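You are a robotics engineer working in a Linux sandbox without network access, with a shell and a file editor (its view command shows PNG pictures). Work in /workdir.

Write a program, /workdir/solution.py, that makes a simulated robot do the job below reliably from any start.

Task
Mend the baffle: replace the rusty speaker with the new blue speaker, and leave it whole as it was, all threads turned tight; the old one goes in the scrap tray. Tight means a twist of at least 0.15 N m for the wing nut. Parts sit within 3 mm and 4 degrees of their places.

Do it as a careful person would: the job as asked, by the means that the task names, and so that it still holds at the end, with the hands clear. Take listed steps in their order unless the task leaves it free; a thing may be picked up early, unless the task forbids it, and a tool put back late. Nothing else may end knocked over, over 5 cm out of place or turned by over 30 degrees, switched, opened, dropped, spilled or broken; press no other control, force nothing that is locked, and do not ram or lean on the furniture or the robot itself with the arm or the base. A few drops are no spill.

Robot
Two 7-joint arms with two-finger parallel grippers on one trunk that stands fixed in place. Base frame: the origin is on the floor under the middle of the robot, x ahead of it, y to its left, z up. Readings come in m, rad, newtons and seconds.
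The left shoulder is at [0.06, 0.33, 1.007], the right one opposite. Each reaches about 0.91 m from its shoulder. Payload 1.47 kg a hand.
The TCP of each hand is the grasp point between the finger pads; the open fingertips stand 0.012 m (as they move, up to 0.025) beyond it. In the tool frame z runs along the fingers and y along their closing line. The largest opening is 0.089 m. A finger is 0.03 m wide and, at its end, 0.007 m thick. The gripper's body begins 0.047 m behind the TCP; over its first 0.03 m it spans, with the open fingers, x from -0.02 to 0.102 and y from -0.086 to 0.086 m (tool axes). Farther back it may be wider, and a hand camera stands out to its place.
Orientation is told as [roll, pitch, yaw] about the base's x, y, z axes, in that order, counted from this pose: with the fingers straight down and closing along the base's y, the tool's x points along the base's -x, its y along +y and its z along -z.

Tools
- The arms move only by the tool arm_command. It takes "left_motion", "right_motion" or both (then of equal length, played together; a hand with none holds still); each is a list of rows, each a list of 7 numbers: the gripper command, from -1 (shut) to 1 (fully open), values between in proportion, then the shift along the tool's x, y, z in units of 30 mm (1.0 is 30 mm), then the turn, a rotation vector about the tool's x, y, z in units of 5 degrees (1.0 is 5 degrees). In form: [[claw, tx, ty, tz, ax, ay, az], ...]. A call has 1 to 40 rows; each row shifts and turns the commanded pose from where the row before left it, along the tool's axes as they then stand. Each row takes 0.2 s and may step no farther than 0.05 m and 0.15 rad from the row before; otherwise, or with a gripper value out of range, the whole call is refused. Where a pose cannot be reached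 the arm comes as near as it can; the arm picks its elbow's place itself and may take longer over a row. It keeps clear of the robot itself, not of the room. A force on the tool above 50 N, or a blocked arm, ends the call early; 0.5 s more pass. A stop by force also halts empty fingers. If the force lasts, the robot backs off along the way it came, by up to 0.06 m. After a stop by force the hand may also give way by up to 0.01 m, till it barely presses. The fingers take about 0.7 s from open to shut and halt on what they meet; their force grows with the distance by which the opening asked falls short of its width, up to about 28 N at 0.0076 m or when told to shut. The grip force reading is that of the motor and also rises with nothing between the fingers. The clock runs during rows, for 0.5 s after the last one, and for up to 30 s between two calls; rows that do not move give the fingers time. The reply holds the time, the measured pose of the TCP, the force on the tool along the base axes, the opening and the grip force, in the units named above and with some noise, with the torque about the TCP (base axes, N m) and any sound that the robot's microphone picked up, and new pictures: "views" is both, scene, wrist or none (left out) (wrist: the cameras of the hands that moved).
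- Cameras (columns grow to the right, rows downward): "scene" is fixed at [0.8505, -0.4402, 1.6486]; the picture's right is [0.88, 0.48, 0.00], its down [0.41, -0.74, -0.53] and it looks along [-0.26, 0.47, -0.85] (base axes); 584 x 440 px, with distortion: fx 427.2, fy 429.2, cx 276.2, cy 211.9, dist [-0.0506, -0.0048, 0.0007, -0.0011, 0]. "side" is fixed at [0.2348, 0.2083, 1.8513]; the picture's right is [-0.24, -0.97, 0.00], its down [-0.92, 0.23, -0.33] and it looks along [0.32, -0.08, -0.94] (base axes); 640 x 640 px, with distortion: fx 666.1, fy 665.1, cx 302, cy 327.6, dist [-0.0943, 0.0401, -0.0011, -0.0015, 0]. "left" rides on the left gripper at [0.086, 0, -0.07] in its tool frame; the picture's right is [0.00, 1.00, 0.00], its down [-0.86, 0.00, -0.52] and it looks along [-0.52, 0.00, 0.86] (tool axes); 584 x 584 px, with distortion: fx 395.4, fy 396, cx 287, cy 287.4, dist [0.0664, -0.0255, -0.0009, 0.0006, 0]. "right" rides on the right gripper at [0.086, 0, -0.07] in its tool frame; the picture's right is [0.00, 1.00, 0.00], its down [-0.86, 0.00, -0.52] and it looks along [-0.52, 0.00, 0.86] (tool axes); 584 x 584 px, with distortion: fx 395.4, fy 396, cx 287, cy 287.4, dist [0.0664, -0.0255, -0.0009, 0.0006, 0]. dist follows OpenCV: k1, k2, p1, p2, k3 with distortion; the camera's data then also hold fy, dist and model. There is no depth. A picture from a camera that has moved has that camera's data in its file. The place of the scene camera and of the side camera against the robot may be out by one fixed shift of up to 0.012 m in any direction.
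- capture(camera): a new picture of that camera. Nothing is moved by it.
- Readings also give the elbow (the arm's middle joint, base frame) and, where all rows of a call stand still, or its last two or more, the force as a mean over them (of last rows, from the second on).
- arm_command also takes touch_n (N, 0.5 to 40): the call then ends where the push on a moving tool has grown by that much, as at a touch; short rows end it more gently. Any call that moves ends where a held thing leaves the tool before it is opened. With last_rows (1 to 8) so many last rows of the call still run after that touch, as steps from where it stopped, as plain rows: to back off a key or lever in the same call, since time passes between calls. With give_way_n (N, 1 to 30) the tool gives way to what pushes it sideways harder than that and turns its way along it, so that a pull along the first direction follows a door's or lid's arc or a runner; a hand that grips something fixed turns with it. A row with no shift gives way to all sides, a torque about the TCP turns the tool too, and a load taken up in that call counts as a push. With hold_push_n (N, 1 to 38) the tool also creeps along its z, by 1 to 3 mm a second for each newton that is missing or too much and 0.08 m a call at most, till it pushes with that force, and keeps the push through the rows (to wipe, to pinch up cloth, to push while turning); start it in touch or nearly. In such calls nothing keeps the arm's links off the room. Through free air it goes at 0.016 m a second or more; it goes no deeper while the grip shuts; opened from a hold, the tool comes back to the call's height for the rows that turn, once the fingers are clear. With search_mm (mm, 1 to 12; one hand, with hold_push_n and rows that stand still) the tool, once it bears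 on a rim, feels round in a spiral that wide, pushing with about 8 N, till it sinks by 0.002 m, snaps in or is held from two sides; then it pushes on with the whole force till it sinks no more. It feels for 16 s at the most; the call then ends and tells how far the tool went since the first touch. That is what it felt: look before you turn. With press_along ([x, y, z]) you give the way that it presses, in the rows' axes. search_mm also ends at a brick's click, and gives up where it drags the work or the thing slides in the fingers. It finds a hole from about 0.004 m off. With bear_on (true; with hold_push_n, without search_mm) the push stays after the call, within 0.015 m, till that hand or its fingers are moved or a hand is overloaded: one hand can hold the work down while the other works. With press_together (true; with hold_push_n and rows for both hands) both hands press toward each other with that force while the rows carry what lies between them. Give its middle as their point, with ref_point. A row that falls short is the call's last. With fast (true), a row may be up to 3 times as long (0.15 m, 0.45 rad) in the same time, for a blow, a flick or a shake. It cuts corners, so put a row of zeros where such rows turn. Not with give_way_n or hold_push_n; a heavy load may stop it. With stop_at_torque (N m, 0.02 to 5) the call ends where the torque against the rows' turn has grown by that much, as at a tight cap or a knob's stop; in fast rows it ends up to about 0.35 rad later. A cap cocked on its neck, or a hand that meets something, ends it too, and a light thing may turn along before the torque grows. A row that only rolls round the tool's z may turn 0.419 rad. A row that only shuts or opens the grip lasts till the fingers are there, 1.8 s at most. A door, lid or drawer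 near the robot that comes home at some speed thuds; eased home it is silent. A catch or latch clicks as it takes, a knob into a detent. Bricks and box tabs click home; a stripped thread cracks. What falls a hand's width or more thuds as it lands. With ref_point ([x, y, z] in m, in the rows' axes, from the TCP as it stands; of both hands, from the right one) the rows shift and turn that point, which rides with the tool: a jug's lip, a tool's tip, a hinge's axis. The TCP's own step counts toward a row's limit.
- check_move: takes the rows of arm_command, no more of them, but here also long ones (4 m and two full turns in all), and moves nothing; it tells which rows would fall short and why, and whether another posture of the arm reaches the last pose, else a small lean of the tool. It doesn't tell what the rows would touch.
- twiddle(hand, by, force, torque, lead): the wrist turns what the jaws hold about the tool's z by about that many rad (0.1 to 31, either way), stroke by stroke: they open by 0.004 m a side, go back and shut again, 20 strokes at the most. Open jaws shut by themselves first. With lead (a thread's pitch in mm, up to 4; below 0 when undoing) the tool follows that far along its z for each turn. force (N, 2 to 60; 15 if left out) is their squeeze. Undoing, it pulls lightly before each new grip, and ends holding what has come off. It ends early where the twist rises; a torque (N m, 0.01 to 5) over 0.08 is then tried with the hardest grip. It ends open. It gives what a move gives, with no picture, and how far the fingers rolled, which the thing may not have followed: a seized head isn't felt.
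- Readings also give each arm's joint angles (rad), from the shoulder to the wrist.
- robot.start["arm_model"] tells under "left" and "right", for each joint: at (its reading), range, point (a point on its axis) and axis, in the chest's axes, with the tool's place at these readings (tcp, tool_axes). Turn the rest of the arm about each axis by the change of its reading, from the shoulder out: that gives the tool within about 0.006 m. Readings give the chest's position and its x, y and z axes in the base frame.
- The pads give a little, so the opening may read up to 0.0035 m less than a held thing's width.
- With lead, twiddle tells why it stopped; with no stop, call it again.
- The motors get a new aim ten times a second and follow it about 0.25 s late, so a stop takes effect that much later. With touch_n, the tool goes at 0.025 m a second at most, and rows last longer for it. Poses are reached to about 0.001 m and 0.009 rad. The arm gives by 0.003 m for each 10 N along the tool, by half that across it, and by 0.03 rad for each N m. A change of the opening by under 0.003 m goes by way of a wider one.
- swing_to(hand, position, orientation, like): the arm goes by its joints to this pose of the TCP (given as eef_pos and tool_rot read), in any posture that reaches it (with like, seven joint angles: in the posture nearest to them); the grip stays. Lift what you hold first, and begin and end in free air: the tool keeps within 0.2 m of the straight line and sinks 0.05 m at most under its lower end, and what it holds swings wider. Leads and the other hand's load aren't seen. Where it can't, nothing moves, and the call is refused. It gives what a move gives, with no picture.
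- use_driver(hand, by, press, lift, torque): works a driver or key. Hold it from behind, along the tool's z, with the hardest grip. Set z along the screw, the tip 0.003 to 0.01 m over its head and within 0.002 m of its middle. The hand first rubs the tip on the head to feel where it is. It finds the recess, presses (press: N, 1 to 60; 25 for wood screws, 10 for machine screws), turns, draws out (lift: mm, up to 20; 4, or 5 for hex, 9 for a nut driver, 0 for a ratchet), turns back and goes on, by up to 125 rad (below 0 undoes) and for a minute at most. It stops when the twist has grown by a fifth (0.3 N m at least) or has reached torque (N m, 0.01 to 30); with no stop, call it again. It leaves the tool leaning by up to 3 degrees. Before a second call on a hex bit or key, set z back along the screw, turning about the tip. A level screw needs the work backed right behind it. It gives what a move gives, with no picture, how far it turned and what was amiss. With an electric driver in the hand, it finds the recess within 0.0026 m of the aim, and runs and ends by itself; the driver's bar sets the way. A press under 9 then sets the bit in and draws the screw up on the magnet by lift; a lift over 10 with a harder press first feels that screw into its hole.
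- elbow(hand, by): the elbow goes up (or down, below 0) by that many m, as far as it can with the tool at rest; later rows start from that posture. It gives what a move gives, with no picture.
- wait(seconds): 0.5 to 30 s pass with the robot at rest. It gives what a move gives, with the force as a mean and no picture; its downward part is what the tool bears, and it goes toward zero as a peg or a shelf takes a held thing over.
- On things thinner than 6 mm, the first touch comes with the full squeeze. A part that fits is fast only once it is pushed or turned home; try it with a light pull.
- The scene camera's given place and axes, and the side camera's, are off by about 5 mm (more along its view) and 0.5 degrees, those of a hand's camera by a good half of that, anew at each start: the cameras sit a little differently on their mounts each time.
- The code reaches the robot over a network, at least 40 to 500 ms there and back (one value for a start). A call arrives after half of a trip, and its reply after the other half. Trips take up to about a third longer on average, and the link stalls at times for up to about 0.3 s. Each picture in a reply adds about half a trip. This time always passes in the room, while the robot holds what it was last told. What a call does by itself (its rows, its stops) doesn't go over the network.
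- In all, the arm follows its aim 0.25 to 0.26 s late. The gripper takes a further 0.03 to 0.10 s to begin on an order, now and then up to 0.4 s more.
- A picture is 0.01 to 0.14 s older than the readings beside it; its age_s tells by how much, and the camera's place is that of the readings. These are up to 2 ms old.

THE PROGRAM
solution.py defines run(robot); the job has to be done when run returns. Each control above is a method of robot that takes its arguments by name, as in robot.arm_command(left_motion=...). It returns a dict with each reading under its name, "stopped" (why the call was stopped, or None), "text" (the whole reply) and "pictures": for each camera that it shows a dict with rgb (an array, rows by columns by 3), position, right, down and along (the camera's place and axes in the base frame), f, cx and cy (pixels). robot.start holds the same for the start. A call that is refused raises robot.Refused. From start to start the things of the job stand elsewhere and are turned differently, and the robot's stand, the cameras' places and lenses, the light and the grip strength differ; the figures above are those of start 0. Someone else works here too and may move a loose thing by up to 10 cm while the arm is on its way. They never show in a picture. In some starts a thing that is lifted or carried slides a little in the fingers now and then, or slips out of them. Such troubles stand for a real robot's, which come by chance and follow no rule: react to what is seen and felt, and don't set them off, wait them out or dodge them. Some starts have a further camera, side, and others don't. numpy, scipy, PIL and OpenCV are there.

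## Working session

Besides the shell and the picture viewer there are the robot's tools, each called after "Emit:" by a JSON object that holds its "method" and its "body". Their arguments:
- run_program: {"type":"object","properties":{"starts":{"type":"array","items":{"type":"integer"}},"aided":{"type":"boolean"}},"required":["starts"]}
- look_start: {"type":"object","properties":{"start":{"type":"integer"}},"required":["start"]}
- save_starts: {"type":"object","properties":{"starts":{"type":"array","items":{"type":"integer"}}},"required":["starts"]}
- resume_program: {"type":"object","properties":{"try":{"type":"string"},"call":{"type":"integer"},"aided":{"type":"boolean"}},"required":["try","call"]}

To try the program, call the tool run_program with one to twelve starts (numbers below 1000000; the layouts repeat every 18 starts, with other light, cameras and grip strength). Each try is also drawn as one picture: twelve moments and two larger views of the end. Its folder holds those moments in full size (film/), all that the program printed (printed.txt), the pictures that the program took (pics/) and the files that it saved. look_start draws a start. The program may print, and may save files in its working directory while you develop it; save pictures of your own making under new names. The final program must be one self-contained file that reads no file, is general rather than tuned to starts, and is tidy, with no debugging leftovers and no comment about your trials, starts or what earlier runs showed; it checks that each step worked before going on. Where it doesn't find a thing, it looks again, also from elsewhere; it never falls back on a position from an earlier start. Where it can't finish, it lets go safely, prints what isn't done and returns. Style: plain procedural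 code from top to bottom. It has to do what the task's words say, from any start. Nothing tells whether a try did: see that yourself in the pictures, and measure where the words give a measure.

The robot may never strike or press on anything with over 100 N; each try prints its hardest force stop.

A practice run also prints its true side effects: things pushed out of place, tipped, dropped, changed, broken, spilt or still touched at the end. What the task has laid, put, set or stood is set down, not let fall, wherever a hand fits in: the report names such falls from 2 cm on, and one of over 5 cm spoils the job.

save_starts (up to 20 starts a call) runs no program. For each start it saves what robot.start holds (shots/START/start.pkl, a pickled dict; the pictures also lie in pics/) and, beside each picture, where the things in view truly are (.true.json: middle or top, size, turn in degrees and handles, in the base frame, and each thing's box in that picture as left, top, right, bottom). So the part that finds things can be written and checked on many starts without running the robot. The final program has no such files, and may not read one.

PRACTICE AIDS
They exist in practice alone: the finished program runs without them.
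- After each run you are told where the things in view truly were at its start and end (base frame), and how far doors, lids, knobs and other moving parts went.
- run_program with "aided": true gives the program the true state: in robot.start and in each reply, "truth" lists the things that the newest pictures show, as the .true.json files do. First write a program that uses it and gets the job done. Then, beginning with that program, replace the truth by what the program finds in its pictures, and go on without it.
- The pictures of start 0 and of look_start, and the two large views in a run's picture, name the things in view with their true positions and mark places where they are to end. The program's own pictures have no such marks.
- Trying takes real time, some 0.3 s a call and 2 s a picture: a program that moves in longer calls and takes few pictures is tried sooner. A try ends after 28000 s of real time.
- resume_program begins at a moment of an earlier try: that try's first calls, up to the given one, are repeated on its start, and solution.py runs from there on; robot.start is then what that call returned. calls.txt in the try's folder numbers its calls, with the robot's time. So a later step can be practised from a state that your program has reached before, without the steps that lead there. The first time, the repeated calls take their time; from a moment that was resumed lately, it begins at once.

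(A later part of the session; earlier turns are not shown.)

```bash
cd /workdir; cp solution.py /tmp/solution_devstress.py; cp final/solution_v1.py solution.py; md5sum solution.py; ls runs | tail -15; wc -l dev/p*.py; cat dev/x_lane.py
```

```text
adcd5d3d10e9801b852754e38d00b2a3  solution.py
016_start700007
016_start700011
016_start999999
017_start54
017_start55
017_start57
017_start59
017_start60
017_start61
017_start63
017_start66
017_start67
017_start69
017_start70
017_start71
  124 dev/p0_head.py
  335 dev/p1_see.py
  341 dev/p2_move.py
  537 dev/p3_job.py
 1337 total
plain_play = play

def play(hand, waypoints, **options):
    drop = world.get('drop')
    if drop and hand in load and load[hand]['name'] == drop['name'] and waypoints[0][0] == 0:
        for k, (o, p) in enumerate(waypoints):
            part = p @ load[hand]['hold']
            r = apart(part[:3, 3], seen['board'][:3, 3])
            if part[2, 3] > load[hand]['height'] - 0.004 and (r > drop['r']) == drop['out']:
                wide = world['reading'][hand + '_opening'] + 0.012
                world['drop'] = None
                k = max(k - 2, 0)
                rows = waypoints[:k] + [(wide, q) for _, q in waypoints[k:k + 3]]
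                plain_play(hand, rows + rows[-1:], **options)
                log('DROPPED', drop['name'], desc(between(seen['board'], part)))
                plain_play(hand, [(0, aim[hand])])
                return 'dropped'
    return plain_play(hand, waypoints, **options)

def nut_report(tag):
    board = find_board()
    reply = world['robot'].capture(camera='left')
    nuts = [(at(np.linalg.inv(board), t['centre']), t['tilt']) for t in reply['truth'] if t['name'] == 'wing nut']
    off = [(min(apart(p, PARKING * c) for c in CORNERS), t, p) for p, t in nuts]
    print('NUTS', tag, len(nuts), [(round(d * 1000), t, (p * 1000).round().tolist()) for d, t, p in off if d > 0.005 or t > 10])

def shove(name, goal_of, hand='left'):
    speaker = find(hand, name)
    goal = goal_of()
    if apart(speaker[:3, 3], goal[:3, 3]) < 0.004 and tilt_of(speaker) < 0.03:
        return True
    pick_up(hand, name, magnet_grasp(hand, speaker, goal), WIDEST)
    lift(hand, 14)
    yaw = yaw_of(measure_hold(hand)) - turn_of(hand, aim[hand]) + bearing(hand, goal[:3, 3]) - bearing(hand, speaker[:3, 3])
    goal = pose_of(goal[:3, 3], yaw)
    carry(hand, goal)
    measure_hold(hand)
    if lower(hand, goal, 3.5) > 0.003:
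        feel_in(hand, goal, 6, 4)
    release(hand, WIDEST)
    return True

def once(step, *arguments):
    try:
        step(*arguments)
    except Setback as s:
        for hand in SIDES:
            back_off(hand)

def run(robot):
    world.update(robot=robot, reading=robot.start, table=0.74)
    world['fixed cameras'] = [name for name in robot.start['pictures'] if name not in SIDES]
    world['bad places'] = []
    rng = np.random.default_rng(int(robot.start['pictures']['scene']['rgb'].sum()))
    for hand in SIDES:
        aim[hand], jaws[hand] = tool(hand), WIDEST
    for step in (survey, board_in_reach, calibrate):
        finish(step, ())
    for corner in CORNERS:
        print('RESULT nut', corner, finish(remove_nut, (corner,)))
    nut_report('parked')
    r = rng.uniform(0.01, 0.2)
    world['drop'] = {'name': 'ring', 'r': r, 'out': True}
    print('RESULT ring', finish(remove_ring, ()))
    nut_report('ring out %.3f' % r)
    for k in range(3):
        r = rng.uniform(0.01, 0.2)
        world['drop'] = {'name': 'rusty speaker', 'r': r, 'out': True}
        once(scrap_old_speaker)
        world['drop'] = None
        ok = finish(shove, ('rusty speaker', lambda: on_board(RECESS_FLOOR))) if k < 2 else finish(scrap_old_speaker, ())
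        nut_report('rusty %.3f %s' % (r, ok))
    home = find('left', 'blue speaker').copy()
    for k in range(3):
        r = rng.uniform(0.01, 0.2)
        world['drop'] = {'name': 'blue speaker', 'r': r, 'out': False}
        once(fit_new_speaker)
        world['drop'] = None
        ok = finish(shove, ('blue speaker', lambda: home)) if k < 2 else finish(fit_new_speaker, ())
        nut_report('blue %.3f %s' % (r, ok))
    r = rng.uniform(0.01, 0.2)
    world['drop'] = {'name': 'ring', 'r': r, 'out': False}
    print('RESULT ring back', finish(fit_ring, ()))
    nut_report('ring in %.3f' % r)
    for corner in CORNERS:
        print('RESULT put on', corner, finish(lambda: nut_on(corner) is not None or put_nut_on(corner), ()))
    for hand in SIDES:
        back_off(hand)
        move(hand, rest_pose(hand), 0.04, WIDEST)
```

```bash
cd /workdir; cat dev/p0_head.py dev/p1_see.py
```

```text
"""Mend the baffle: swap the rusty speaker for the blue one and clamp it down again.

A pose is a 4 x 4 matrix in the base frame. A part's origin is the middle of its underside.
"""
import cv2
import pickle  #DEV
import numpy as np
from scipy.spatial.transform import Rotation

# The table's height till it has been measured by touch (m).
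NOMINAL_TABLE = 0.74

# Heights over the underside of the board, and sizes of the parts (m).
RECESS_FLOOR = 0.024
WOOD_TOP = 0.030
RING_SEAT = 0.032
NUT_SEAT, NUT_FREE = 0.035, 0.040
STUD_TOP = 0.049
STUD_SPACING = 0.0693
WOOD_HALF, BOARD_HALF = 0.1246, 0.137
SPEAKER_RADIUS = 0.0825
SPEAKER_HEIGHT = 0.081
LABEL_RADIUS = 0.0221
RING_INNER, RING_OUTER, RING_THICK = 0.073, 0.0868, 0.003
TAB_RADIUS = 0.0855
TRAY_HALF = 0.1105
TRAY_FLOOR = 0.004
PITCH = 0.0008

# The arms: largest opening, wrist behind the TCP, farthest wrist from the shoulder.
WIDEST, WRIST, REACH = 0.089, 0.247, 0.702
SIDES = {'left': 1, 'right': -1}

# Heights over the table: of the TCP of an empty hand, and of the underside of each thing, on their way.
CLEAR_HEIGHT = 0.145
CARRY_HEIGHTS = {'board': 0.0, 'speaker': 0.06, 'ring': 0.135, 'nut': 0.055}
# Heights of the TCP over the underside of a part for each grip, and the openings that mean it is held.
MAGNET_GRIP, TAB_GRIP, HUB_GRIP, WING_GRIP = 0.075, 0.032, 0.026, 0.033
GRIP_WIDTHS = {'board': (0.046, 0.058), 'speaker': (0.046, 0.058), 'ring': (0.0015, 0.008), 'nut': (0.0095, 0.0135)}
# Openings: loosely on a nut's wings, clear of its hub or of a tab, clear of turning wings.
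SLOT, NARROW, WING_CLEAR = 0.008, 0.022, 0.036
# How far the wrist swings to each side in a stroke on a nut (rad).
STROKE = np.pi / 2 + 0.15
# Twists (N m): where a nut has met the ring, and where it is tight with a good margin.
SNUG, TIGHT = 0.1, 0.24
# From the middle of the board (m): where a loose nut waits, and how far the free lane between the nuts runs sideways.
PARKING = np.array([0.104, 0.047])
LANE = 0.13

UP = np.array([0.0, 0.0, 1.0])
DOWN = np.diag([1.0, -1.0, -1.0, 1.0])
CORNERS = ((-1, -1), (1, 1), (-1, 1), (1, -1))

world = {}  # the robot, its latest readings, the table's height and other facts of the run
seen = {}  # the pose in which each part was last seen
mount = {}  # how each hand's camera sits off its given place
aim, jaws = {}, {}  # the pose and the opening that each hand was last told
load = {}  # what a hand holds: its name, its pose in the tool's frame, where the tool gripped it, how high it is carried


class Setback(Exception):
    """Something did not go as planned."""


# ---------------------------------------------------------------- geometry

def pose_of(place=(0, 0, 0), yaw=0.0, lean=(0, 0, 0)):
    pose = np.eye(4)
    pose[:3, :3] = (Rotation.from_rotvec([0, 0, yaw]) * Rotation.from_rotvec(lean)).as_matrix()
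    pose[:3, 3] = place
    return pose


def at(pose, points):
    return np.asarray(points, float) @ pose[:3, :3].T + pose[:3, 3]


def yaw_of(pose):
    return np.arctan2(pose[1, 0] - pose[0, 1], pose[0, 0] + pose[1, 1])


def tilt_of(pose):
    return np.arccos(np.clip(pose[2, 2], -1, 1))


def wrap(angle, period=2 * np.pi):
    return (angle + period / 2) % period - period / 2


def apart(a, b):
    return np.hypot(a[0] - b[0], a[1] - b[1])


def raised(pose, by):
    return pose_of(UP * by) @ pose


def nudged(pose, step):
    return pose @ pose_of(step[:3], lean=step[3:6])


def rotvec_of(pose):
    return Rotation.from_matrix(pose[:3, :3]).as_rotvec()


def between(pose, other):
    """The other pose in the frame of the first."""
    return np.linalg.inv(pose) @ other


def squared_up(pose, yaw):
    """The pose of a part that looks alike from four sides, counted from the side nearest to that yaw."""
    return pose @ pose_of(yaw=np.pi / 2 * np.round(wrap(yaw - yaw_of(pose)) / (np.pi / 2)))


def log(*words):  #DEV
    world['log'] = world.get('log') or open('log.txt', 'w'); world['log'].write('%5.0f ' % world['reading']['time'] + ' '.join(str(w) for w in words) + '\n')  #DEV
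    world['log'].flush()  #DEV
def desc(p):  #DEV
    return 'None' if p is None else '(%.1f %.1f %.1f y%.1f t%.1f)' % (*(p[:3, 3] * 1000), np.degrees(yaw_of(p)), np.degrees(tilt_of(p)))  #DEV
def true(view, name, near=None):  #DEV
    name = {'board': 'baffle board', 'tray': 'scrap tray', 'ring': 'clamp ring'}.get(name, name)  #DEV
    things = [t for t in view.get('truth', []) if t['name'] == name and (near is None or apart(t['centre'], near) < 0.03)]  #DEV
    return '[#%d' % view.get('number', -1) + ''.join(' true %.0f %.0f foot %.0f y%s t%s' % (t['centre'][0] * 1000, t['centre'][1] * 1000, t['foot_top_z'][0] * 1000, t['yaw'], t['tilt']) for t in things) + ']'  #DEV

# ---------------------------------------------------------------- pictures

def make_view(name, picture, reading):
    """A picture with its camera's data and a mask of the pixels that no finger hides."""
    view = dict(picture, name=name, image=picture['rgb'].astype(np.float32), error=mount.get(name, np.zeros(6)))
    view['free'] = np.ones(view['image'].shape[:2], np.float32)
    if name + '_opening' in reading:
        gap = reading[name + '_opening'] / 2
        tip = finger_length(2 * gap) + 0.002
        sections = ((tip, gap + 0.009), (-0.02, gap + 0.024), (-0.04, gap + 0.06))
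        for side in (-1, 1):
            for piece in (sections[:2], sections[1:]):
                corners = [[x, side * y, z] for z, outer in piece for x in (-0.017, 0.017) for y in (gap - 0.001, outer)]
                pixels = project(view, at(tool_pose(name, reading), corners))
                cv2.fillConvexPoly(view['free'], cv2.convexHull(pixels.astype(np.int32)), 0)
    return view


def finger_length(opening):
    return np.interp(opening, [0.03, 0.06, 0.089], [0.0245, 0.021, 0.012])


def tool_pose(hand, reading):
    pose = pose_of(reading[hand + '_eef_pos'])
    pose[:3, :3] = Rotation.from_euler('xyz', reading[hand + '_tool_rot']).as_matrix() @ np.diag([-1.0, 1.0, -1.0])
    return pose


def camera_of(view, error=None):
    error = view['error'] if error is None else error
    axes = np.array([view['right'], view['down'], view['along']])
    return view['position'] + error[:3] @ axes, Rotation.from_rotvec(error[3:]).as_matrix() @ axes


def project(view, points, error=None):
    place, axes = camera_of(view, error)
    local = (points - place) @ axes.T
    x, y = np.moveaxis(np.clip(local[..., :2] / np.maximum(local[..., 2:], 1e-6), -1.3, 1.3), -1, 0)
    k1, k2, p1, p2, k3 = view.get('dist', np.zeros(5))
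    r2 = x * x + y * y
    gain = 1 + r2 * (k1 + r2 * (k2 + r2 * k3))
    column = view['f'] * (x * gain + 2 * p1 * x * y + p2 * (r2 + 2 * x * x)) + view['cx']
    row = view.get('fy', view['f']) * (y * gain + p1 * (r2 + 2 * y * y) + 2 * p2 * x * y) + view['cy']
    return np.stack([column, row], -1)


def sample(image, pixels):
    return cv2.remap(image, pixels.astype(np.float32), None, cv2.INTER_LINEAR)


# Hue (degrees) and saturation of each surface.
COLOURS = {'wood': (25, 46, 0.3, 0.64), 'yellow': (35, 56, 0.45, 1), 'blue': (203, 235, 0.35, 1),
           'rust': (5, 28, 0.42, 1), 'mat': (110, 180, 0.14, 0.6), 'tan': (30, 58, 0.22, 0.62)}
# Mixes of red, green and blue that fall off at the edge of each surface.
MIXES = {'frame': (0, -1, 1), 'tray': (1, 0, -0.8), 'blue flange': (-0.3, -0.7, 1), 'blue label': (1, 0.3, -0.8),
         'rust flange': (0.72, -1, 0.1), 'rust label': (-0.66, 1, 0)}


def layer(view, kind):
    """One number for each pixel: how much it looks like that kind of surface."""
    if kind not in view:
        image = cv2.GaussianBlur(view['image'], (0, 0), 0.7)
        hue, saturation, value = cv2.split(cv2.cvtColor(image / 255, cv2.COLOR_RGB2HSV))
        if kind in COLOURS:
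            low, high, pale, rich = COLOURS[kind]
            shade = (hue >= low) & (hue <= high) & (saturation >= pale) & (saturation <= rich)
        elif kind in MIXES:
            shade = image @ np.array(MIXES[kind], np.float32)
        elif kind == 'pale':
            shade = (saturation < 0.24) & (value > 0.33)
        elif kind == 'steel':
            shade = 1.5 * image.min(2) - 0.5 * image.max(2)
        else:
            shade = (1 - (image[..., 2] + 2) / (image[..., 1] + 2)) * (hue > 27) * (hue < 70)
        view[kind] = shade.astype(np.float32)
    return view[kind]


# ---------------------------------------------------------------- coarse search on level planes

def grid(half, cell):
    steps = np.arange(-round(half / cell), round(half / cell) + 1) * cell
    return np.meshgrid(steps, steps)


def from_above(views, kind, middle, half, z, cell):
    """Maps of a level plane: the share of the views that show that surface, and whether any view sees it."""
    x, y = grid(half, cell)
    points = np.stack([x + middle[0], y + middle[1], np.full_like(x, z)], -1)
    total, count = np.zeros(x.shape, np.float32), np.zeros(x.shape, np.float32)
    for view in views:
        pixels = project(view, points)
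        free = sample(view['free'], pixels)
        total += free * sample(layer(view, kind), pixels)
        count += free
    return total / np.maximum(count, 1e-3), np.minimum(count, 1)


def search(views, zones, middle, half, heights, period=None, cell=0.004):
    """Poses near the middle at which every zone of a part shows its surface, the best one first.

    A zone is (kind of surface, height over the part's origin, wanted or not, test of x and y).
    """
    x, y = grid(0.2, cell)
    found = []
    for z in heights:
        maps = {zone[:2]: None for zone in zones}
        for kind, height in maps:
            maps[kind, height] = from_above(views, kind, middle, half + 0.2, z + height, cell)
        for yaw in np.arange(-period / 2, period / 2, np.radians(5)) if period else [0.0]:
            score = 1.0
            for kind, height, wanted, test in zones:
                patch = test(x * np.cos(yaw) + y * np.sin(yaw), y * np.cos(yaw) - x * np.sin(yaw)).astype(np.float32)
                share, covered = maps[kind, height]
                hits = cv2.matchTemplate(covered * (share if wanted else 1 - share), patch, cv2.TM_CCORR)
                area = cv2.matchTemplate(covered, patch, cv2.TM_CCORR)
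                score = score * np.maximum(hits, 0) / (0.8 * area + 0.2 * patch.sum())
            for _ in range(3):
                row, column = np.unravel_index(score.argmax(), score.shape)
                offset = (np.array([column, row]) - score.shape[0] // 2) * cell
                found.append((score[row, column], pose_of([*(offset + middle[:2]), z], yaw)))
                cv2.circle(score, (int(column), int(row)), int(0.08 / cell), 0, -1)
    return sorted(found, key=lambda entry: -entry[0])


def round_band(inner, outer):
    return lambda x, y: (np.hypot(x, y) >= inner) & (np.hypot(x, y) <= outer)


def square_band(inner, outer, hole=0.0):
    return lambda x, y: (np.maximum(abs(x), abs(y)) >= inner) & (np.maximum(abs(x), abs(y)) <= outer) & (np.hypot(x, y) >= hole)


def lug_patches(x, y):
    return np.hypot(abs(x) - STUD_SPACING, abs(y) - STUD_SPACING) <= 0.01


ZONES = {
    'board': [('wood', WOOD_TOP, True, square_band(0, 0.122, 0.092)), ('wood', WOOD_TOP, False, square_band(0.127, 0.145)),
              ('wood', WOOD_TOP, False, round_band(0, 0.06))],
    'tray': [('yellow', 0.02, True, square_band(0, 0.108)), ('yellow', 0.02, False, square_band(0.115, 0.14))],
    'blue speaker': [('blue', 0.008, True, round_band(0.068, 0.082)), ('blue', 0.008, False, round_band(0.086, 0.1)),
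                     ('blue', 0.04, True, round_band(0, 0.045)), ('pale', SPEAKER_HEIGHT, True, round_band(0, LABEL_RADIUS)),
                     ('pale', SPEAKER_HEIGHT, False, round_band(0.023, 0.032))],
    'rusty speaker': [('rust', 0.04, True, round_band(0.025, 0.075)), ('tan', SPEAKER_HEIGHT, True, round_band(0, LABEL_RADIUS)),
                      ('tan', SPEAKER_HEIGHT, False, round_band(0.023, 0.032))],
    'ring': [('pale', RING_THICK, True, round_band(RING_INNER, RING_OUTER)), ('pale', RING_THICK, True, lug_patches),
             ('pale', RING_THICK, False, round_band(0.055, 0.07))]}


# ---------------------------------------------------------------- fine fit to a part's edges

def arc(radius, low, high, facing=1, angles=np.radians(np.arange(0, 360, 4)), middle=(0, 0)):
    """Edge points: x, y, the way their wall faces, and the heights of its foot and its top."""
    way = np.c_[np.cos(angles), np.sin(angles)]
    return np.c_[middle + radius * way, facing * way, np.tile([low, high], (len(way), 1))]


def line(start, end, facing, low, high, count):
    return np.c_[np.linspace(start, end, count), np.tile([*facing, low, high], (count, 1))]


def four_times(*edges):
    turns = [np.eye(2), np.array([[0, 1], [-1, 0]]), -np.eye(2), np.array([[0, -1], [1, 0]])]
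    return np.concatenate([np.c_[edge[:, :2] @ turn, edge[:, 2:4] @ turn, edge[:, 4:]] for edge in edges for turn in turns])


def ring_edges():
    lug, across = np.array([STUD_SPACING, STUD_SPACING]), np.array([1, -1]) / np.sqrt(2)
    flanks = [line(lug + 0.01 * side, 0.91 * lug + 0.01 * side, side, np.nan, RING_THICK, 6) for side in (across, -across)]
    return four_times(arc(RING_INNER, np.nan, RING_THICK, -1, np.radians(np.arange(2, 90, 2))),
                      arc(RING_OUTER, np.nan, RING_THICK, 1, np.radians(np.r_[13:37:2, 54:78:2])),
                      arc(0.01, np.nan, RING_THICK, 1, np.radians(np.arange(-45, 136, 12)), lug), *flanks)


def speaker_edges(colour):
    return [(colour + ' flange', arc(SPEAKER_RADIUS, np.nan, 0.008)),
            (colour + ' label', arc(LABEL_RADIUS, SPEAKER_HEIGHT, SPEAKER_HEIGHT))]


EDGES = {
    'board': [('frame', four_times(line([WOOD_HALF, -0.115], [WOOD_HALF, 0.115], [-1, 0], WOOD_TOP, WOOD_TOP + 0.002, 47)))],
    'tray': [('tray', four_times(line([TRAY_HALF, -0.09], [TRAY_HALF, 0.09], [1, 0], np.nan, 0.029, 30)))],
    'blue speaker': speaker_edges('blue'), 'rusty speaker': speaker_edges('rust'), 'ring': [('steel', ring_edges())]}

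# How far a shift along x, y, z and a turn about them may go in a fit.
FLAT = [0.02, 0.02, 0, 0, 0, 0.1]
ROUND = [0.02, 0.02, 0.01, 0.1, 0.1, 0]
FREE = [0.02, 0.02, 0.01, 0.1, 0.1, 0.1]
IN_PLANE = np.array([1, 1, 0, 0, 0, 1])
MOUNT_SPREAD = [0.003] * 3 + [0.005] * 3
# For each part: the turn after which it looks the same, the heights at which it may lie, its spread, the agreement needed.
SIGHT = {'board': (np.pi / 2, [0], FLAT, 0.55), 'tray': (np.pi / 2, [0], FLAT, 0.45),
         'blue speaker': (None, [0, 0.012, 0.024, 0.036], ROUND, 0.65),
         'rusty speaker': (None, [0, 0.012, 0.024, 0.036], ROUND, 0.58),
         'ring': (np.pi / 2, [0, 0.016, 0.032, 0.048], FREE, 0.6)}


def trace(view, kind, edge, pose, reach):
    """Finds a part's edge points in a picture, within so many pixels of where the pose puts them."""
    eye = at(np.linalg.inv(pose), camera_of(view)[0])
    wall_shows = ((eye[:2] - edge[:, :2]) * edge[:, 2:4]).sum(1) > 0.002
    points = np.c_[edge[:, :2], np.where(wall_shows, edge[:, 4], edge[:, 5])]
    known = np.isfinite(points[:, 2])
    points, out = points[known], np.c_[edge[known, 2:4], np.zeros(known.sum())]
    pixels = project(view, at(pose, points))
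    along = project(view, at(pose, points + 1e-4 * np.cross(UP, out))) - pixels
    normal = np.c_[along[:, 1], -along[:, 0]] / (np.linalg.norm(along, axis=1, keepdims=True) + 1e-12)
    normal *= np.sign(((project(view, at(pose, points + 1e-4 * out)) - pixels) * normal).sum(1, keepdims=True))
    steps = np.arange(-reach - 2, reach + 2.1, 0.5)
    lines = pixels[:, None] + steps[:, None] * normal[:, None]
    profile = sample(layer(view, kind), lines)
    fall = profile[:, :-4] - profile[:, 4:]
    best = fall[:, 2:-2].argmax(1) + 2
    before, peak, after = (fall[np.arange(len(best)), best + k] for k in (-1, 0, 1))
    offset = steps[best + 2] + 0.25 * (before - after) / np.minimum(before - 2 * peak + after, -1e-6)
    in_sight = sample(view['free'], lines).min(1) > 0.99
    good = in_sight & (peak >= np.maximum(before, after)) & (peak > max(3, 0.15 * np.percentile(peak * in_sight, 90)))
    return points[good], (pixels + offset[:, None] * normal)[good], normal[good], in_sight.sum()


def fit(views, name, guess, spread, reaches=(14, 7, 3, 3)):
    """The pose that lays a part's edges on those in the pictures, and the share of edge points that agree.

    The spread says how far the pose may be from the guess. A camera's place on its mount is fitted too till it is known.
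    """
    camera = views[0]['name']
    spread = np.r_[spread, np.zeros(6) if camera in mount else MOUNT_SPREAD]
    assumed = np.r_[np.zeros(6), mount.get(camera, np.zeros(6))]
    values, loose = assumed.copy(), np.flatnonzero(spread)
    for reach in reaches:
        for view in views:
            view['error'] = values[6:]
        traces = [(view, *trace(view, kind, edge, nudged(guess, values), reach)) for view in views for kind, edge in EDGES[name]]

        def misfit(option):
            pose = nudged(guess, option)
            return np.concatenate([((project(view, at(pose, points), option[6:]) - pixels) * normal).sum(1)
                                   for view, points, pixels, normal, _ in traces])

        for _ in range(4):
            miss = misfit(values)
            slopes = np.stack([(misfit(values + 1e-6 * np.eye(12)[k]) - miss) / 1e-6 for k in loose], 1)
            weighted = slopes.T / (1 + (5 * miss / reach) ** 2)
            values[loose] -= np.linalg.solve(weighted @ slopes + np.diag(spread[loose] ** -2.0),
                                             weighted @ miss + (values - assumed)[loose] / spread[loose] ** 2)
    return nudged(guess, values), (abs(misfit(values)) < 1).sum() / max(sum(entry[4] for entry in traces), 40)


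def label_print(views, speaker):
    """The print on a speaker's label, unrolled about its middle, one column for each degree."""
    radius, angle = np.meshgrid(np.arange(0.004, 0.0195, 0.0005), np.radians(np.arange(360)), indexing='ij')
    points = at(speaker, np.stack([radius * np.cos(angle), radius * np.sin(angle), 0 * angle + SPEAKER_HEIGHT], -1))
    ink = sum(np.log(sample(view['image'][..., 1], project(view, points)) + 5) for view in views)
    ink = cv2.GaussianBlur(ink, (0, 0), 1.5)
    ink -= ink.mean(1, keepdims=True)
    return ink / (np.linalg.norm(ink) + 1e-9)


def label_turn(ink, pattern):
    """How far one label's print is turned against another's, and how well they then agree."""
    match = np.fft.irfft(np.fft.rfft(ink) * np.conj(np.fft.rfft(pattern))).sum(0)
    return wrap(np.radians(match.argmax())), match.max()


# ---------------------------------------------------------------- wing nuts, by their outline

def cylinder(radius, low, high):
    return np.array([[radius * np.cos(a), radius * np.sin(a), z] for a in np.arange(16) * np.pi / 8 for z in (low, high)])


WING = np.array([[x, y, z] for x, z in ((5, 2.5), (9, 6), (12.8, 10.5), (12.5, 13), (11, 14), (8.5, 14), (4.7, 7.5))
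                 for y in (-1.25, 1.25)]) / 1000
NUT_PIECES = [cylinder(0.0059, 0, 0.0065), WING, WING * [-1, 1, 1]]


def brass(view):
    if 'brass' not in view:
        depth = layer(view, 'depth of yellow')
        on_wood = depth[(layer(view, 'wood') > 0) & (depth > 0)]
        level = np.clip(np.median(on_wood), 0.24, 0.48) if on_wood.size > 2000 else 0.36
        view['brass'] = np.clip((depth - level - 0.07) / 0.14, 0, 1).astype(np.float32)
    return view['brass']


def nut_overlap(view, nut, stud_top=None):
    """How well the outline of a nut at that pose matches the brass around it; glare may hide some of the brass."""
    outlines = [project(view, at(nut, piece)) for piece in NUT_PIECES]
    if stud_top is not None:
        outlines.append(project(view, stud_top + cylinder(0.0023, min(nut[2, 3] + 0.0065 - stud_top[2], 0), 0)))
    middle = at(nut, [0, 0, 0.007])
    half = int(0.02 * view['f'] / max(np.linalg.norm(middle - view['position']), 0.08))
    corner = np.round(project(view, middle)).astype(int) - half
    patch = cv2.getRectSubPix(brass(view), (2 * half + 1, 2 * half + 1), tuple(float(c + half) for c in corner))
    drawn = np.zeros((4 * len(patch), 4 * len(patch)), np.uint8)
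    for k, pixels in enumerate(outlines):
        hull = cv2.convexHull(np.round((4 * (pixels - corner) + 1.5) * 16).astype(np.int32))
        cv2.fillConvexPoly(drawn, hull, 255 if k < len(NUT_PIECES) else 0, shift=4)
    drawn = cv2.resize(drawn, patch.shape, interpolation=cv2.INTER_AREA) / 255
    both = (drawn * patch).sum()
    return both / (patch.sum() + 0.25 * (drawn.sum() - both) + 1e-6)


def fit_nut(views, guesses, ways, stud_top=None):
    """Shifts each guess along the given ways, and turns it, till it covers the brass best."""
    def overlap(nut):
        return np.mean([nut_overlap(view, nut, stud_top) for view in views])

    def climb(nut, steps):
        best = overlap(nut)
        for step in steps:
            for _ in range(8):
                options = [pose_of(sign * step * way) @ nut for way in ways for sign in (-1, 1)]
                options += [pose_of(nut[:3, 3], sign * step * 100) @ pose_of(-nut[:3, 3]) @ nut for sign in (-1, 1)]
                scores = [overlap(option) for option in options]
                if max(scores) <= best:
                    break
                best, nut = max(scores), options[np.argmax(scores)]
        return nut, best

    rough = sorted((climb(guess, (0.003, 0.0015)) for guess in guesses), key=lambda entry: -entry[1])
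    return max((climb(nut, (0.0008, 0.0004, 0.0002)) for nut, _ in rough[:3]), key=lambda entry: entry[1])


def brass_spots(view, middle, half, z):
    """Where bits of brass of about a nut's size show on a level plane."""
    brass(view)
    cell = 0.001
    share, covered = from_above([view], 'brass', middle, half, z, cell)
    mask = cv2.morphologyEx((share * covered > 0.5).astype(np.uint8), cv2.MORPH_CLOSE, np.ones((5, 5), np.uint8))
    _, _, boxes, centres = cv2.connectedComponentsWithStats(mask)
    return [np.array([*(centre * cell - half + middle[:2]), z]) for box, centre in zip(boxes[1:], centres[1:])
            if 60 < box[4] < 500 and max(box[2], box[3]) < 45]
```

```bash
cd /workdir; cat dev/p2_move.py
```

```text
# ---------------------------------------------------------------- moving the arms

def shoulder(hand):
    return np.array(world['reading']['chest position']) + [0.06, 0.33 * SIDES[hand], 0]


def bearing(hand, place):
    way = place - shoulder(hand)
    return np.arctan2(way[1], way[0])


def pointing(hand, place, turn=0.0, lean=0.0):
    """A tool pose with the fingers down and leaning away from the shoulder; at turn 0 the camera is on the far side."""
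    return pose_of(place, bearing(hand, place), (0, -lean, 0)) @ pose_of(yaw=turn) @ DOWN


def turn_of(hand, pose):
    return wrap(yaw_of(pose @ DOWN) - bearing(hand, pose[:3, 3]))


def backed(pose, by):
    return pose @ pose_of(-UP * by)


def stretch(hand, pose):
    return np.linalg.norm(at(pose, -UP * WRIST) - shoulder(hand))


def least_lean(hand, place, back=0.0):
    """How far the tool has to lean to reach a place, or a pose that far back from it."""
    leans = np.arange(0, 0.9, 0.02)
    return next((lean for lean in leans if stretch(hand, backed(pointing(hand, place, 0, lean), back)) <= REACH), leans[-1])


def over_table(place, height):
    return np.array([place[0], place[1], world['table'] + height])


def tool(hand):
    return tool_pose(hand, world['reading'])


def play(hand, waypoints, **options):
    """Runs the tool through (opening, pose) waypoints and returns why it was stopped, or None."""
    stopped = None
    while waypoints and not stopped:
        rows = []
        for opening, pose in waypoints[:40]:
            step = between(aim[hand], pose)
            rows.append(np.r_[2 * opening / WIDEST - 1, step[:3, 3] / 0.03, rotvec_of(step) / np.radians(5)].tolist())
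            aim[hand], jaws[hand] = pose, opening
        waypoints = waypoints[40:]
        world['reading'] = world['robot'].arm_command(**{hand + '_motion': rows}, **options)
        stopped = world['reading']['stopped']
        miss = between(aim[hand], tool(hand))
        trust = 1.0 if stopped or 'hold_push_n' in options else 0.35
        r = world['reading']; world['calls'] = world.get('calls', 0) + 1  #DEV
        log('    .', world['calls'], hand[0], len(rows), desc(tool(hand) @ DOWN), 'miss', ((tool(hand) - aim[hand])[:3, 3] * 1000).round(1), 'F', r[hand + '_wrist_force'], 'T', r[hand + '_ft_torque'], 'op %.1f gf %.0f' % (r[hand + '_opening'] * 1000, r[hand + '_grasp_force']), 'j7 %.2f' % r[hand + '_joint angles'][6], *[l[:110] for l in r['text'].split('\n') if not l.startswith(('left_', 'right_', 'chest', 'time', 'left joints allow', 'right joints allow'))])  #DEV
        aim[hand] = nudged(aim[hand], trust * np.r_[miss[:3, 3], rotvec_of(miss)])
    return stopped


def route(hand, goal, step):
    """Poses on a straight line to the goal; the wrist turns the way that keeps it off its stops."""
    ends = []
    for pose in (aim[hand], goal):
        heading = bearing(hand, pose[:3, 3]) + turn_of(hand, pose)
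        ends.append(np.r_[pose[:3, 3], heading, rotvec_of(pose_of(yaw=-heading) @ pose @ DOWN)])
    change = ends[1] - ends[0]
    count = int(max(np.linalg.norm(change[:3]), abs(change[3]) / 8 + np.linalg.norm(change[4:]) / 3) / step) + 1
    return [pose_of(row[:3], row[3], row[4:]) @ DOWN for row in np.linspace(*ends, count + 1)[1:]]


def move(hand, goal, step=0.018, opening=None, **options):
    opening = jaws[hand] if opening is None else opening
    return play(hand, [(opening, pose) for pose in route(hand, goal, step) + [goal]], fast=step > 0.018, **options)


def shift(hand, by, step=0.018, **options):
    offsets = np.linspace(np.zeros(3), by, int(np.linalg.norm(by) / step) + 2)[1:]
    return play(hand, [(jaws[hand], pose_of(offset) @ aim[hand]) for offset in [*offsets, by]], **options)


def grip(hand, opening):
    play(hand, [(opening, aim[hand])])


def ease(hand, goal, touch=5):
    """Moves slowly through a space that ought to be free."""
    if move(hand, goal, step=0.005, touch_n=touch):
        raise Setback('something is in the way of the %s hand' % hand)


def rise(hand):
    """Takes the hand up till its fingertips are clear of every part."""
    gap = world['table'] + CLEAR_HEIGHT - aim[hand][2, 3]
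    if gap > 0.003:
        shift(hand, UP * gap)


def travel(hand, goal, opening):
    """Takes the empty hand up over the parts, across, and down to the goal."""
    gap = world['table'] + CLEAR_HEIGHT - goal[2, 3]
    if apart(aim[hand][:3, 3], goal[:3, 3]) > 0.005 or gap <= 0:
        rise(hand)
        if move(hand, raised(goal, max(gap, 0)), 0.04, opening):
            raise Setback('the %s arm is blocked' % hand)
    else:
        move(hand, raised(goal, max(aim[hand][2, 3] - goal[2, 3], 0)), 0.04, opening)
    if aim[hand][2, 3] > goal[2, 3] + 0.003:
        ease(hand, goal)


def rest_pose(hand):
    return pointing(hand, shoulder(hand) + [0.31, 0.11 * SIDES[hand], 0.06])


def unfold(hand):
    """Brings an arm to rest in the posture from which its wrist can turn freely both ways."""
    goal = rest_pose(hand)
    shift(hand, goal[:3, 3] - aim[hand][:3, 3], step=0.04)
    posture = [-SIDES[hand] * bearing(hand, goal[:3, 3]), -0.5, 0, 2.3, 0, 1.35, 0]
    angles = Rotation.from_matrix(goal[:3, :3] @ np.diag([-1.0, 1.0, -1.0])).as_euler('xyz')
    world['reading'] = world['robot'].swing_to(hand=hand, position=goal[:3, 3].tolist(), orientation=angles.tolist(), like=posture)
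    aim[hand] = tool(hand)
    world['calls'] += 1; log('unfold', hand, world['reading'][hand + '_joint angles'], world['reading']['stopped'])  #DEV


def rest(hand):
    travel(hand, rest_pose(hand), WIDEST)


# ---------------------------------------------------------------- looking for parts

def snap(camera):
    if camera in SIDES:
        world['reading'] = world['robot'].wait(seconds=0.5)
        world['calls'] += 1  #DEV
    reply = world['robot'].capture(camera=camera)
    view = make_view(camera, reply['pictures'][camera], world['reading'])
    world['calls'] += 1; view['number'] = world['calls']; view['truth'] = reply.get('truth', [])  #DEV
    pickle.dump((camera, dict(reply['pictures'][camera], rgb=cv2.imencode('.png', reply['pictures'][camera]['rgb'])[1]), {k: v for k, v in world['reading'].items() if k != 'pictures'}, view['truth'], dict(mount), dict(seen), dict(aim), dict(jaws), dict(load), {k: v for k, v in world.items() if k not in ('robot', 'log', 'reading', 'view', 'view of home')}), open('v%04d.pkl' % view['number'], 'wb'))  #DEV
    return view


def look(hand, place, back=0.2, turn=0.0):
    """A picture from that far above a place, with the other arm out of the way."""
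    for other in SIDES:
        if other != hand and apart(aim[other][:3, 3], rest_pose(other)[:3, 3]) > 0.02:
            rest(other)
    place = at(pointing(hand, place, turn), [0.03, 0, 0])
    travel(hand, backed(pointing(hand, place, turn, least_lean(hand, place, back)), back), WIDEST)
    return snap(hand)


def fixed_views():
    return [snap(camera) for camera in world['fixed cameras']]


def likely_poses(views, name, middle, half, cell=0.004):
    """Up to three different poses at which a part may lie."""
    period, levels, _, _ = SIGHT[name]
    poses = []
    for _, pose in search(views, ZONES[name], middle, half, world['table'] + np.array(levels), period, cell):
        is_board = name == 'tray' and apart(pose[:3, 3], seen['board'][:3, 3]) < 0.2
        if not is_board and all(apart(pose[:3, 3], other[:3, 3]) > 0.03 for other in poses):
            poses.append(pose)
    return poses[:3]


def confirm(view, name, guess, ways=1):
    """The exact pose of a part that is about as guessed, or None."""
    _, _, spread, enough = SIGHT[name]
    for reaches in ((14, 7, 3, 3), (40, 25, 14, 7, 3, 3)):
        pose, agree = fit([view], name, guess, np.multiply(spread, ways), reaches)
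        log('  fit', name, desc(pose), 'agree %.2f' % agree, 'from', desc(guess), true(view, name))  #DEV
        if agree >= enough:
            return pose
    return None


def laid_flat(view, name, pose):
    """A part that is level and at one of its usual heights is measured again at just that height."""
    _, levels, spread, _ = SIGHT[name]
    for level in levels:
        if abs(pose[2, 3] - world['table'] - level) < 0.002 and tilt_of(pose) < 0.02:
            return fit([view], name, pose_of(over_table(pose[:3, 3], level), yaw_of(pose)), spread * IN_PLANE, (5, 3))[0]
    return pose


def spot(view, name, near):
    """The pose of a part that shows near that place in a picture, or None."""
    last = [seen[name]] if apart(seen[name][:3, 3], near) < 0.01 else []
    for guess in last + likely_poses([view], name, near, 0.16):
        pose = confirm(view, name, guess)
        if pose is not None:
            pose = laid_flat(view, name, pose)
            return squared_up(pose, yaw_of(seen[name])) if SIGHT[name][0] else pose
    return None


def table_wide(views, name):
    return likely_poses(views, name, shoulder('left') + [0.54, -0.18, 0], 0.7, 0.006)


def places_to_try(hand, name):
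    """Where to look for a part, with the distance and the wrist's turn: first where it was, then all over the table."""
    yield seen[name][:3, 3], 0.2, 0.0
    yield seen[name][:3, 3], 0.3, 1.2
    sweep = [look(hand, over_table(shoulder(hand) + [0.52, y, 0], 0), 0.34) for y in (0.3, 0, -0.3)]
    rest(hand)
    for pose in table_wide(sweep + fixed_views(), name):
        if apart(pose[:3, 3], shoulder(hand)) < 1:
            yield pose[:3, 3], 0.3, 0.0


def find(hand, name):
    """The pose of a part as the hand's camera sees it from close above."""
    for place, back, turn in places_to_try(hand, name):
        world['view'] = look(hand, place, back, turn)
        pose = spot(world['view'], name, place)
        if pose is not None and (back > 0.2 or apart(pose[:3, 3], place) > 0.03):
            world['view'] = look(hand, pose[:3, 3])
            pose = spot(world['view'], name, pose[:3, 3])
        if pose is not None:
            seen[name] = pose
            return pose
    raise Setback('the %s is nowhere to be seen' % name)


# ---------------------------------------------------------------- holding parts

def kind_of(name):
    return name.split()[-1]


def held(hand):
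    return tool(hand) @ load[hand]['hold']


def tool_for(hand, goal):
    """The pose of the tool that puts what it holds at the goal."""
    return goal @ np.linalg.inv(load[hand]['hold'])


def check_hold(hand):
    name, reading = load[hand]['name'], world['reading']
    low, high = GRIP_WIDTHS[kind_of(name)]
    if not low < reading[hand + '_opening'] < high or reading[hand + '_grasp_force'] < 6:
        raise Setback('the %s is not in the fingers' % name)


def take_hold(hand, name, part):
    grip(hand, 0)
    load[hand] = {'name': name, 'hold': between(tool(hand), part), 'origin': tool(hand),
                  'height': world['table'] + CARRY_HEIGHTS[kind_of(name)]}
    check_hold(hand)


def release(hand, opening):
    seen[load[hand]['name']] = held(hand)
    del load[hand]
    grip(hand, opening)


def pick_up(hand, name, grasp, opening):
    """Grips a part with the tool at that pose, which follows the part if a last look shows it a little elsewhere."""
    travel(hand, backed(grasp, 0.055), opening)
    part = confirm(snap(hand), name, seen[name], IN_PLANE)
    if part is None:
        raise Setback('the %s is no longer where it was' % name)
    ease(hand, part @ between(seen[name], grasp))
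    take_hold(hand, name, part)


def lift(hand, pull):
    """Lifts what the hand holds clear of the other parts, gently at first; it must come up with no more than that pull."""
    gap = max(load[hand]['height'] - held(hand)[2, 3], 0.012)
    stuck = shift(hand, UP * min(gap, 0.025), step=0.002, touch_n=pull)
    check_hold(hand)
    if stuck:
        raise Setback('the %s is stuck' % load[hand]['name'])
    if gap > 0.027:
        shift(hand, UP * (gap - 0.025), step=0.012)
        check_hold(hand)


def measure_hold(hand):
    """Looks at the part in the hand, which may have slid in the fingers, and returns its pose."""
    world['view'] = snap(hand)
    part = confirm(world['view'], load[hand]['name'], held(hand))
    if part is None:
        raise Setback('the %s has shifted in the fingers' % load[hand]['name'])
    log('  hold changed by', (between(held(hand), part)[:3, 3] * 1000).round(1), np.degrees(rotvec_of(between(held(hand), part))).round(1))  #DEV
    load[hand]['hold'] = between(tool(hand), part)
    return part


def carry(hand, goal):
    """Takes the lifted part over the goal; to the middle of the board and from there, it keeps to the free lane."""
    inner, outer = sorted((between(seen['board'], pose) for pose in (held(hand), goal)), key=lambda pose: abs(pose[1, 3]))
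    stages = [goal]
    if np.hypot(*inner[:2, 3]) < 0.05 and abs(outer[1, 3]) > LANE:
        inner[:2, 3] = 0, np.copysign(LANE, outer[1, 3])
        stages.insert(0, seen['board'] @ inner)
    for stage in stages:
        stopped = move(hand, tool_for(hand, raised(stage, load[hand]['height'] - stage[2, 3])))
        check_hold(hand)
        if stopped:
            raise Setback('the %s met something on its way' % load[hand]['name'])


def lower(hand, goal, touch, gap=0.008):
    """Lowers the part in the hand till it bears, the last gap slowly, and returns how far above the goal it then is."""
    if not move(hand, tool_for(hand, raised(goal, gap)), step=0.004, touch_n=touch):
        shift(hand, -UP * (gap + 0.006), step=0.0012, touch_n=touch)
    check_hold(hand)
    return held(hand)[2, 3] - goal[2, 3]


def feel_in(hand, goal, push, width):
    """Feels round for the opening that the part has just missed, and returns how far above the goal it then is."""
    play(hand, [(0, aim[hand])] * 3, hold_push_n=push, search_mm=width, press_along=(-UP @ aim[hand][:3, :3]).tolist())
    check_hold(hand)
    return held(hand)[2, 3] - goal[2, 3]


def back_off(hand):
    """Frees a hand after a setback; what it still holds goes back where it came from."""
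    if hand in load and world['reading'][hand + '_opening'] > 0.0012:
        origin = load[hand]['origin']
        if apart(origin[:3, 3], aim[hand][:3, 3]) > 0.01:
            shift(hand, UP * max(load[hand]['height'] - held(hand)[2, 3], 0), step=0.005, touch_n=15)
            move(hand, raised(origin, max(aim[hand][2, 3] - origin[2, 3], 0)))
        if aim[hand][2, 3] > origin[2, 3] + 0.001:
            move(hand, raised(origin, -0.004), step=0.003, touch_n=4)
    if hand in load:
        release(hand, min(world['reading'][hand + '_opening'] + 0.018, WIDEST))
    rise(hand)
```

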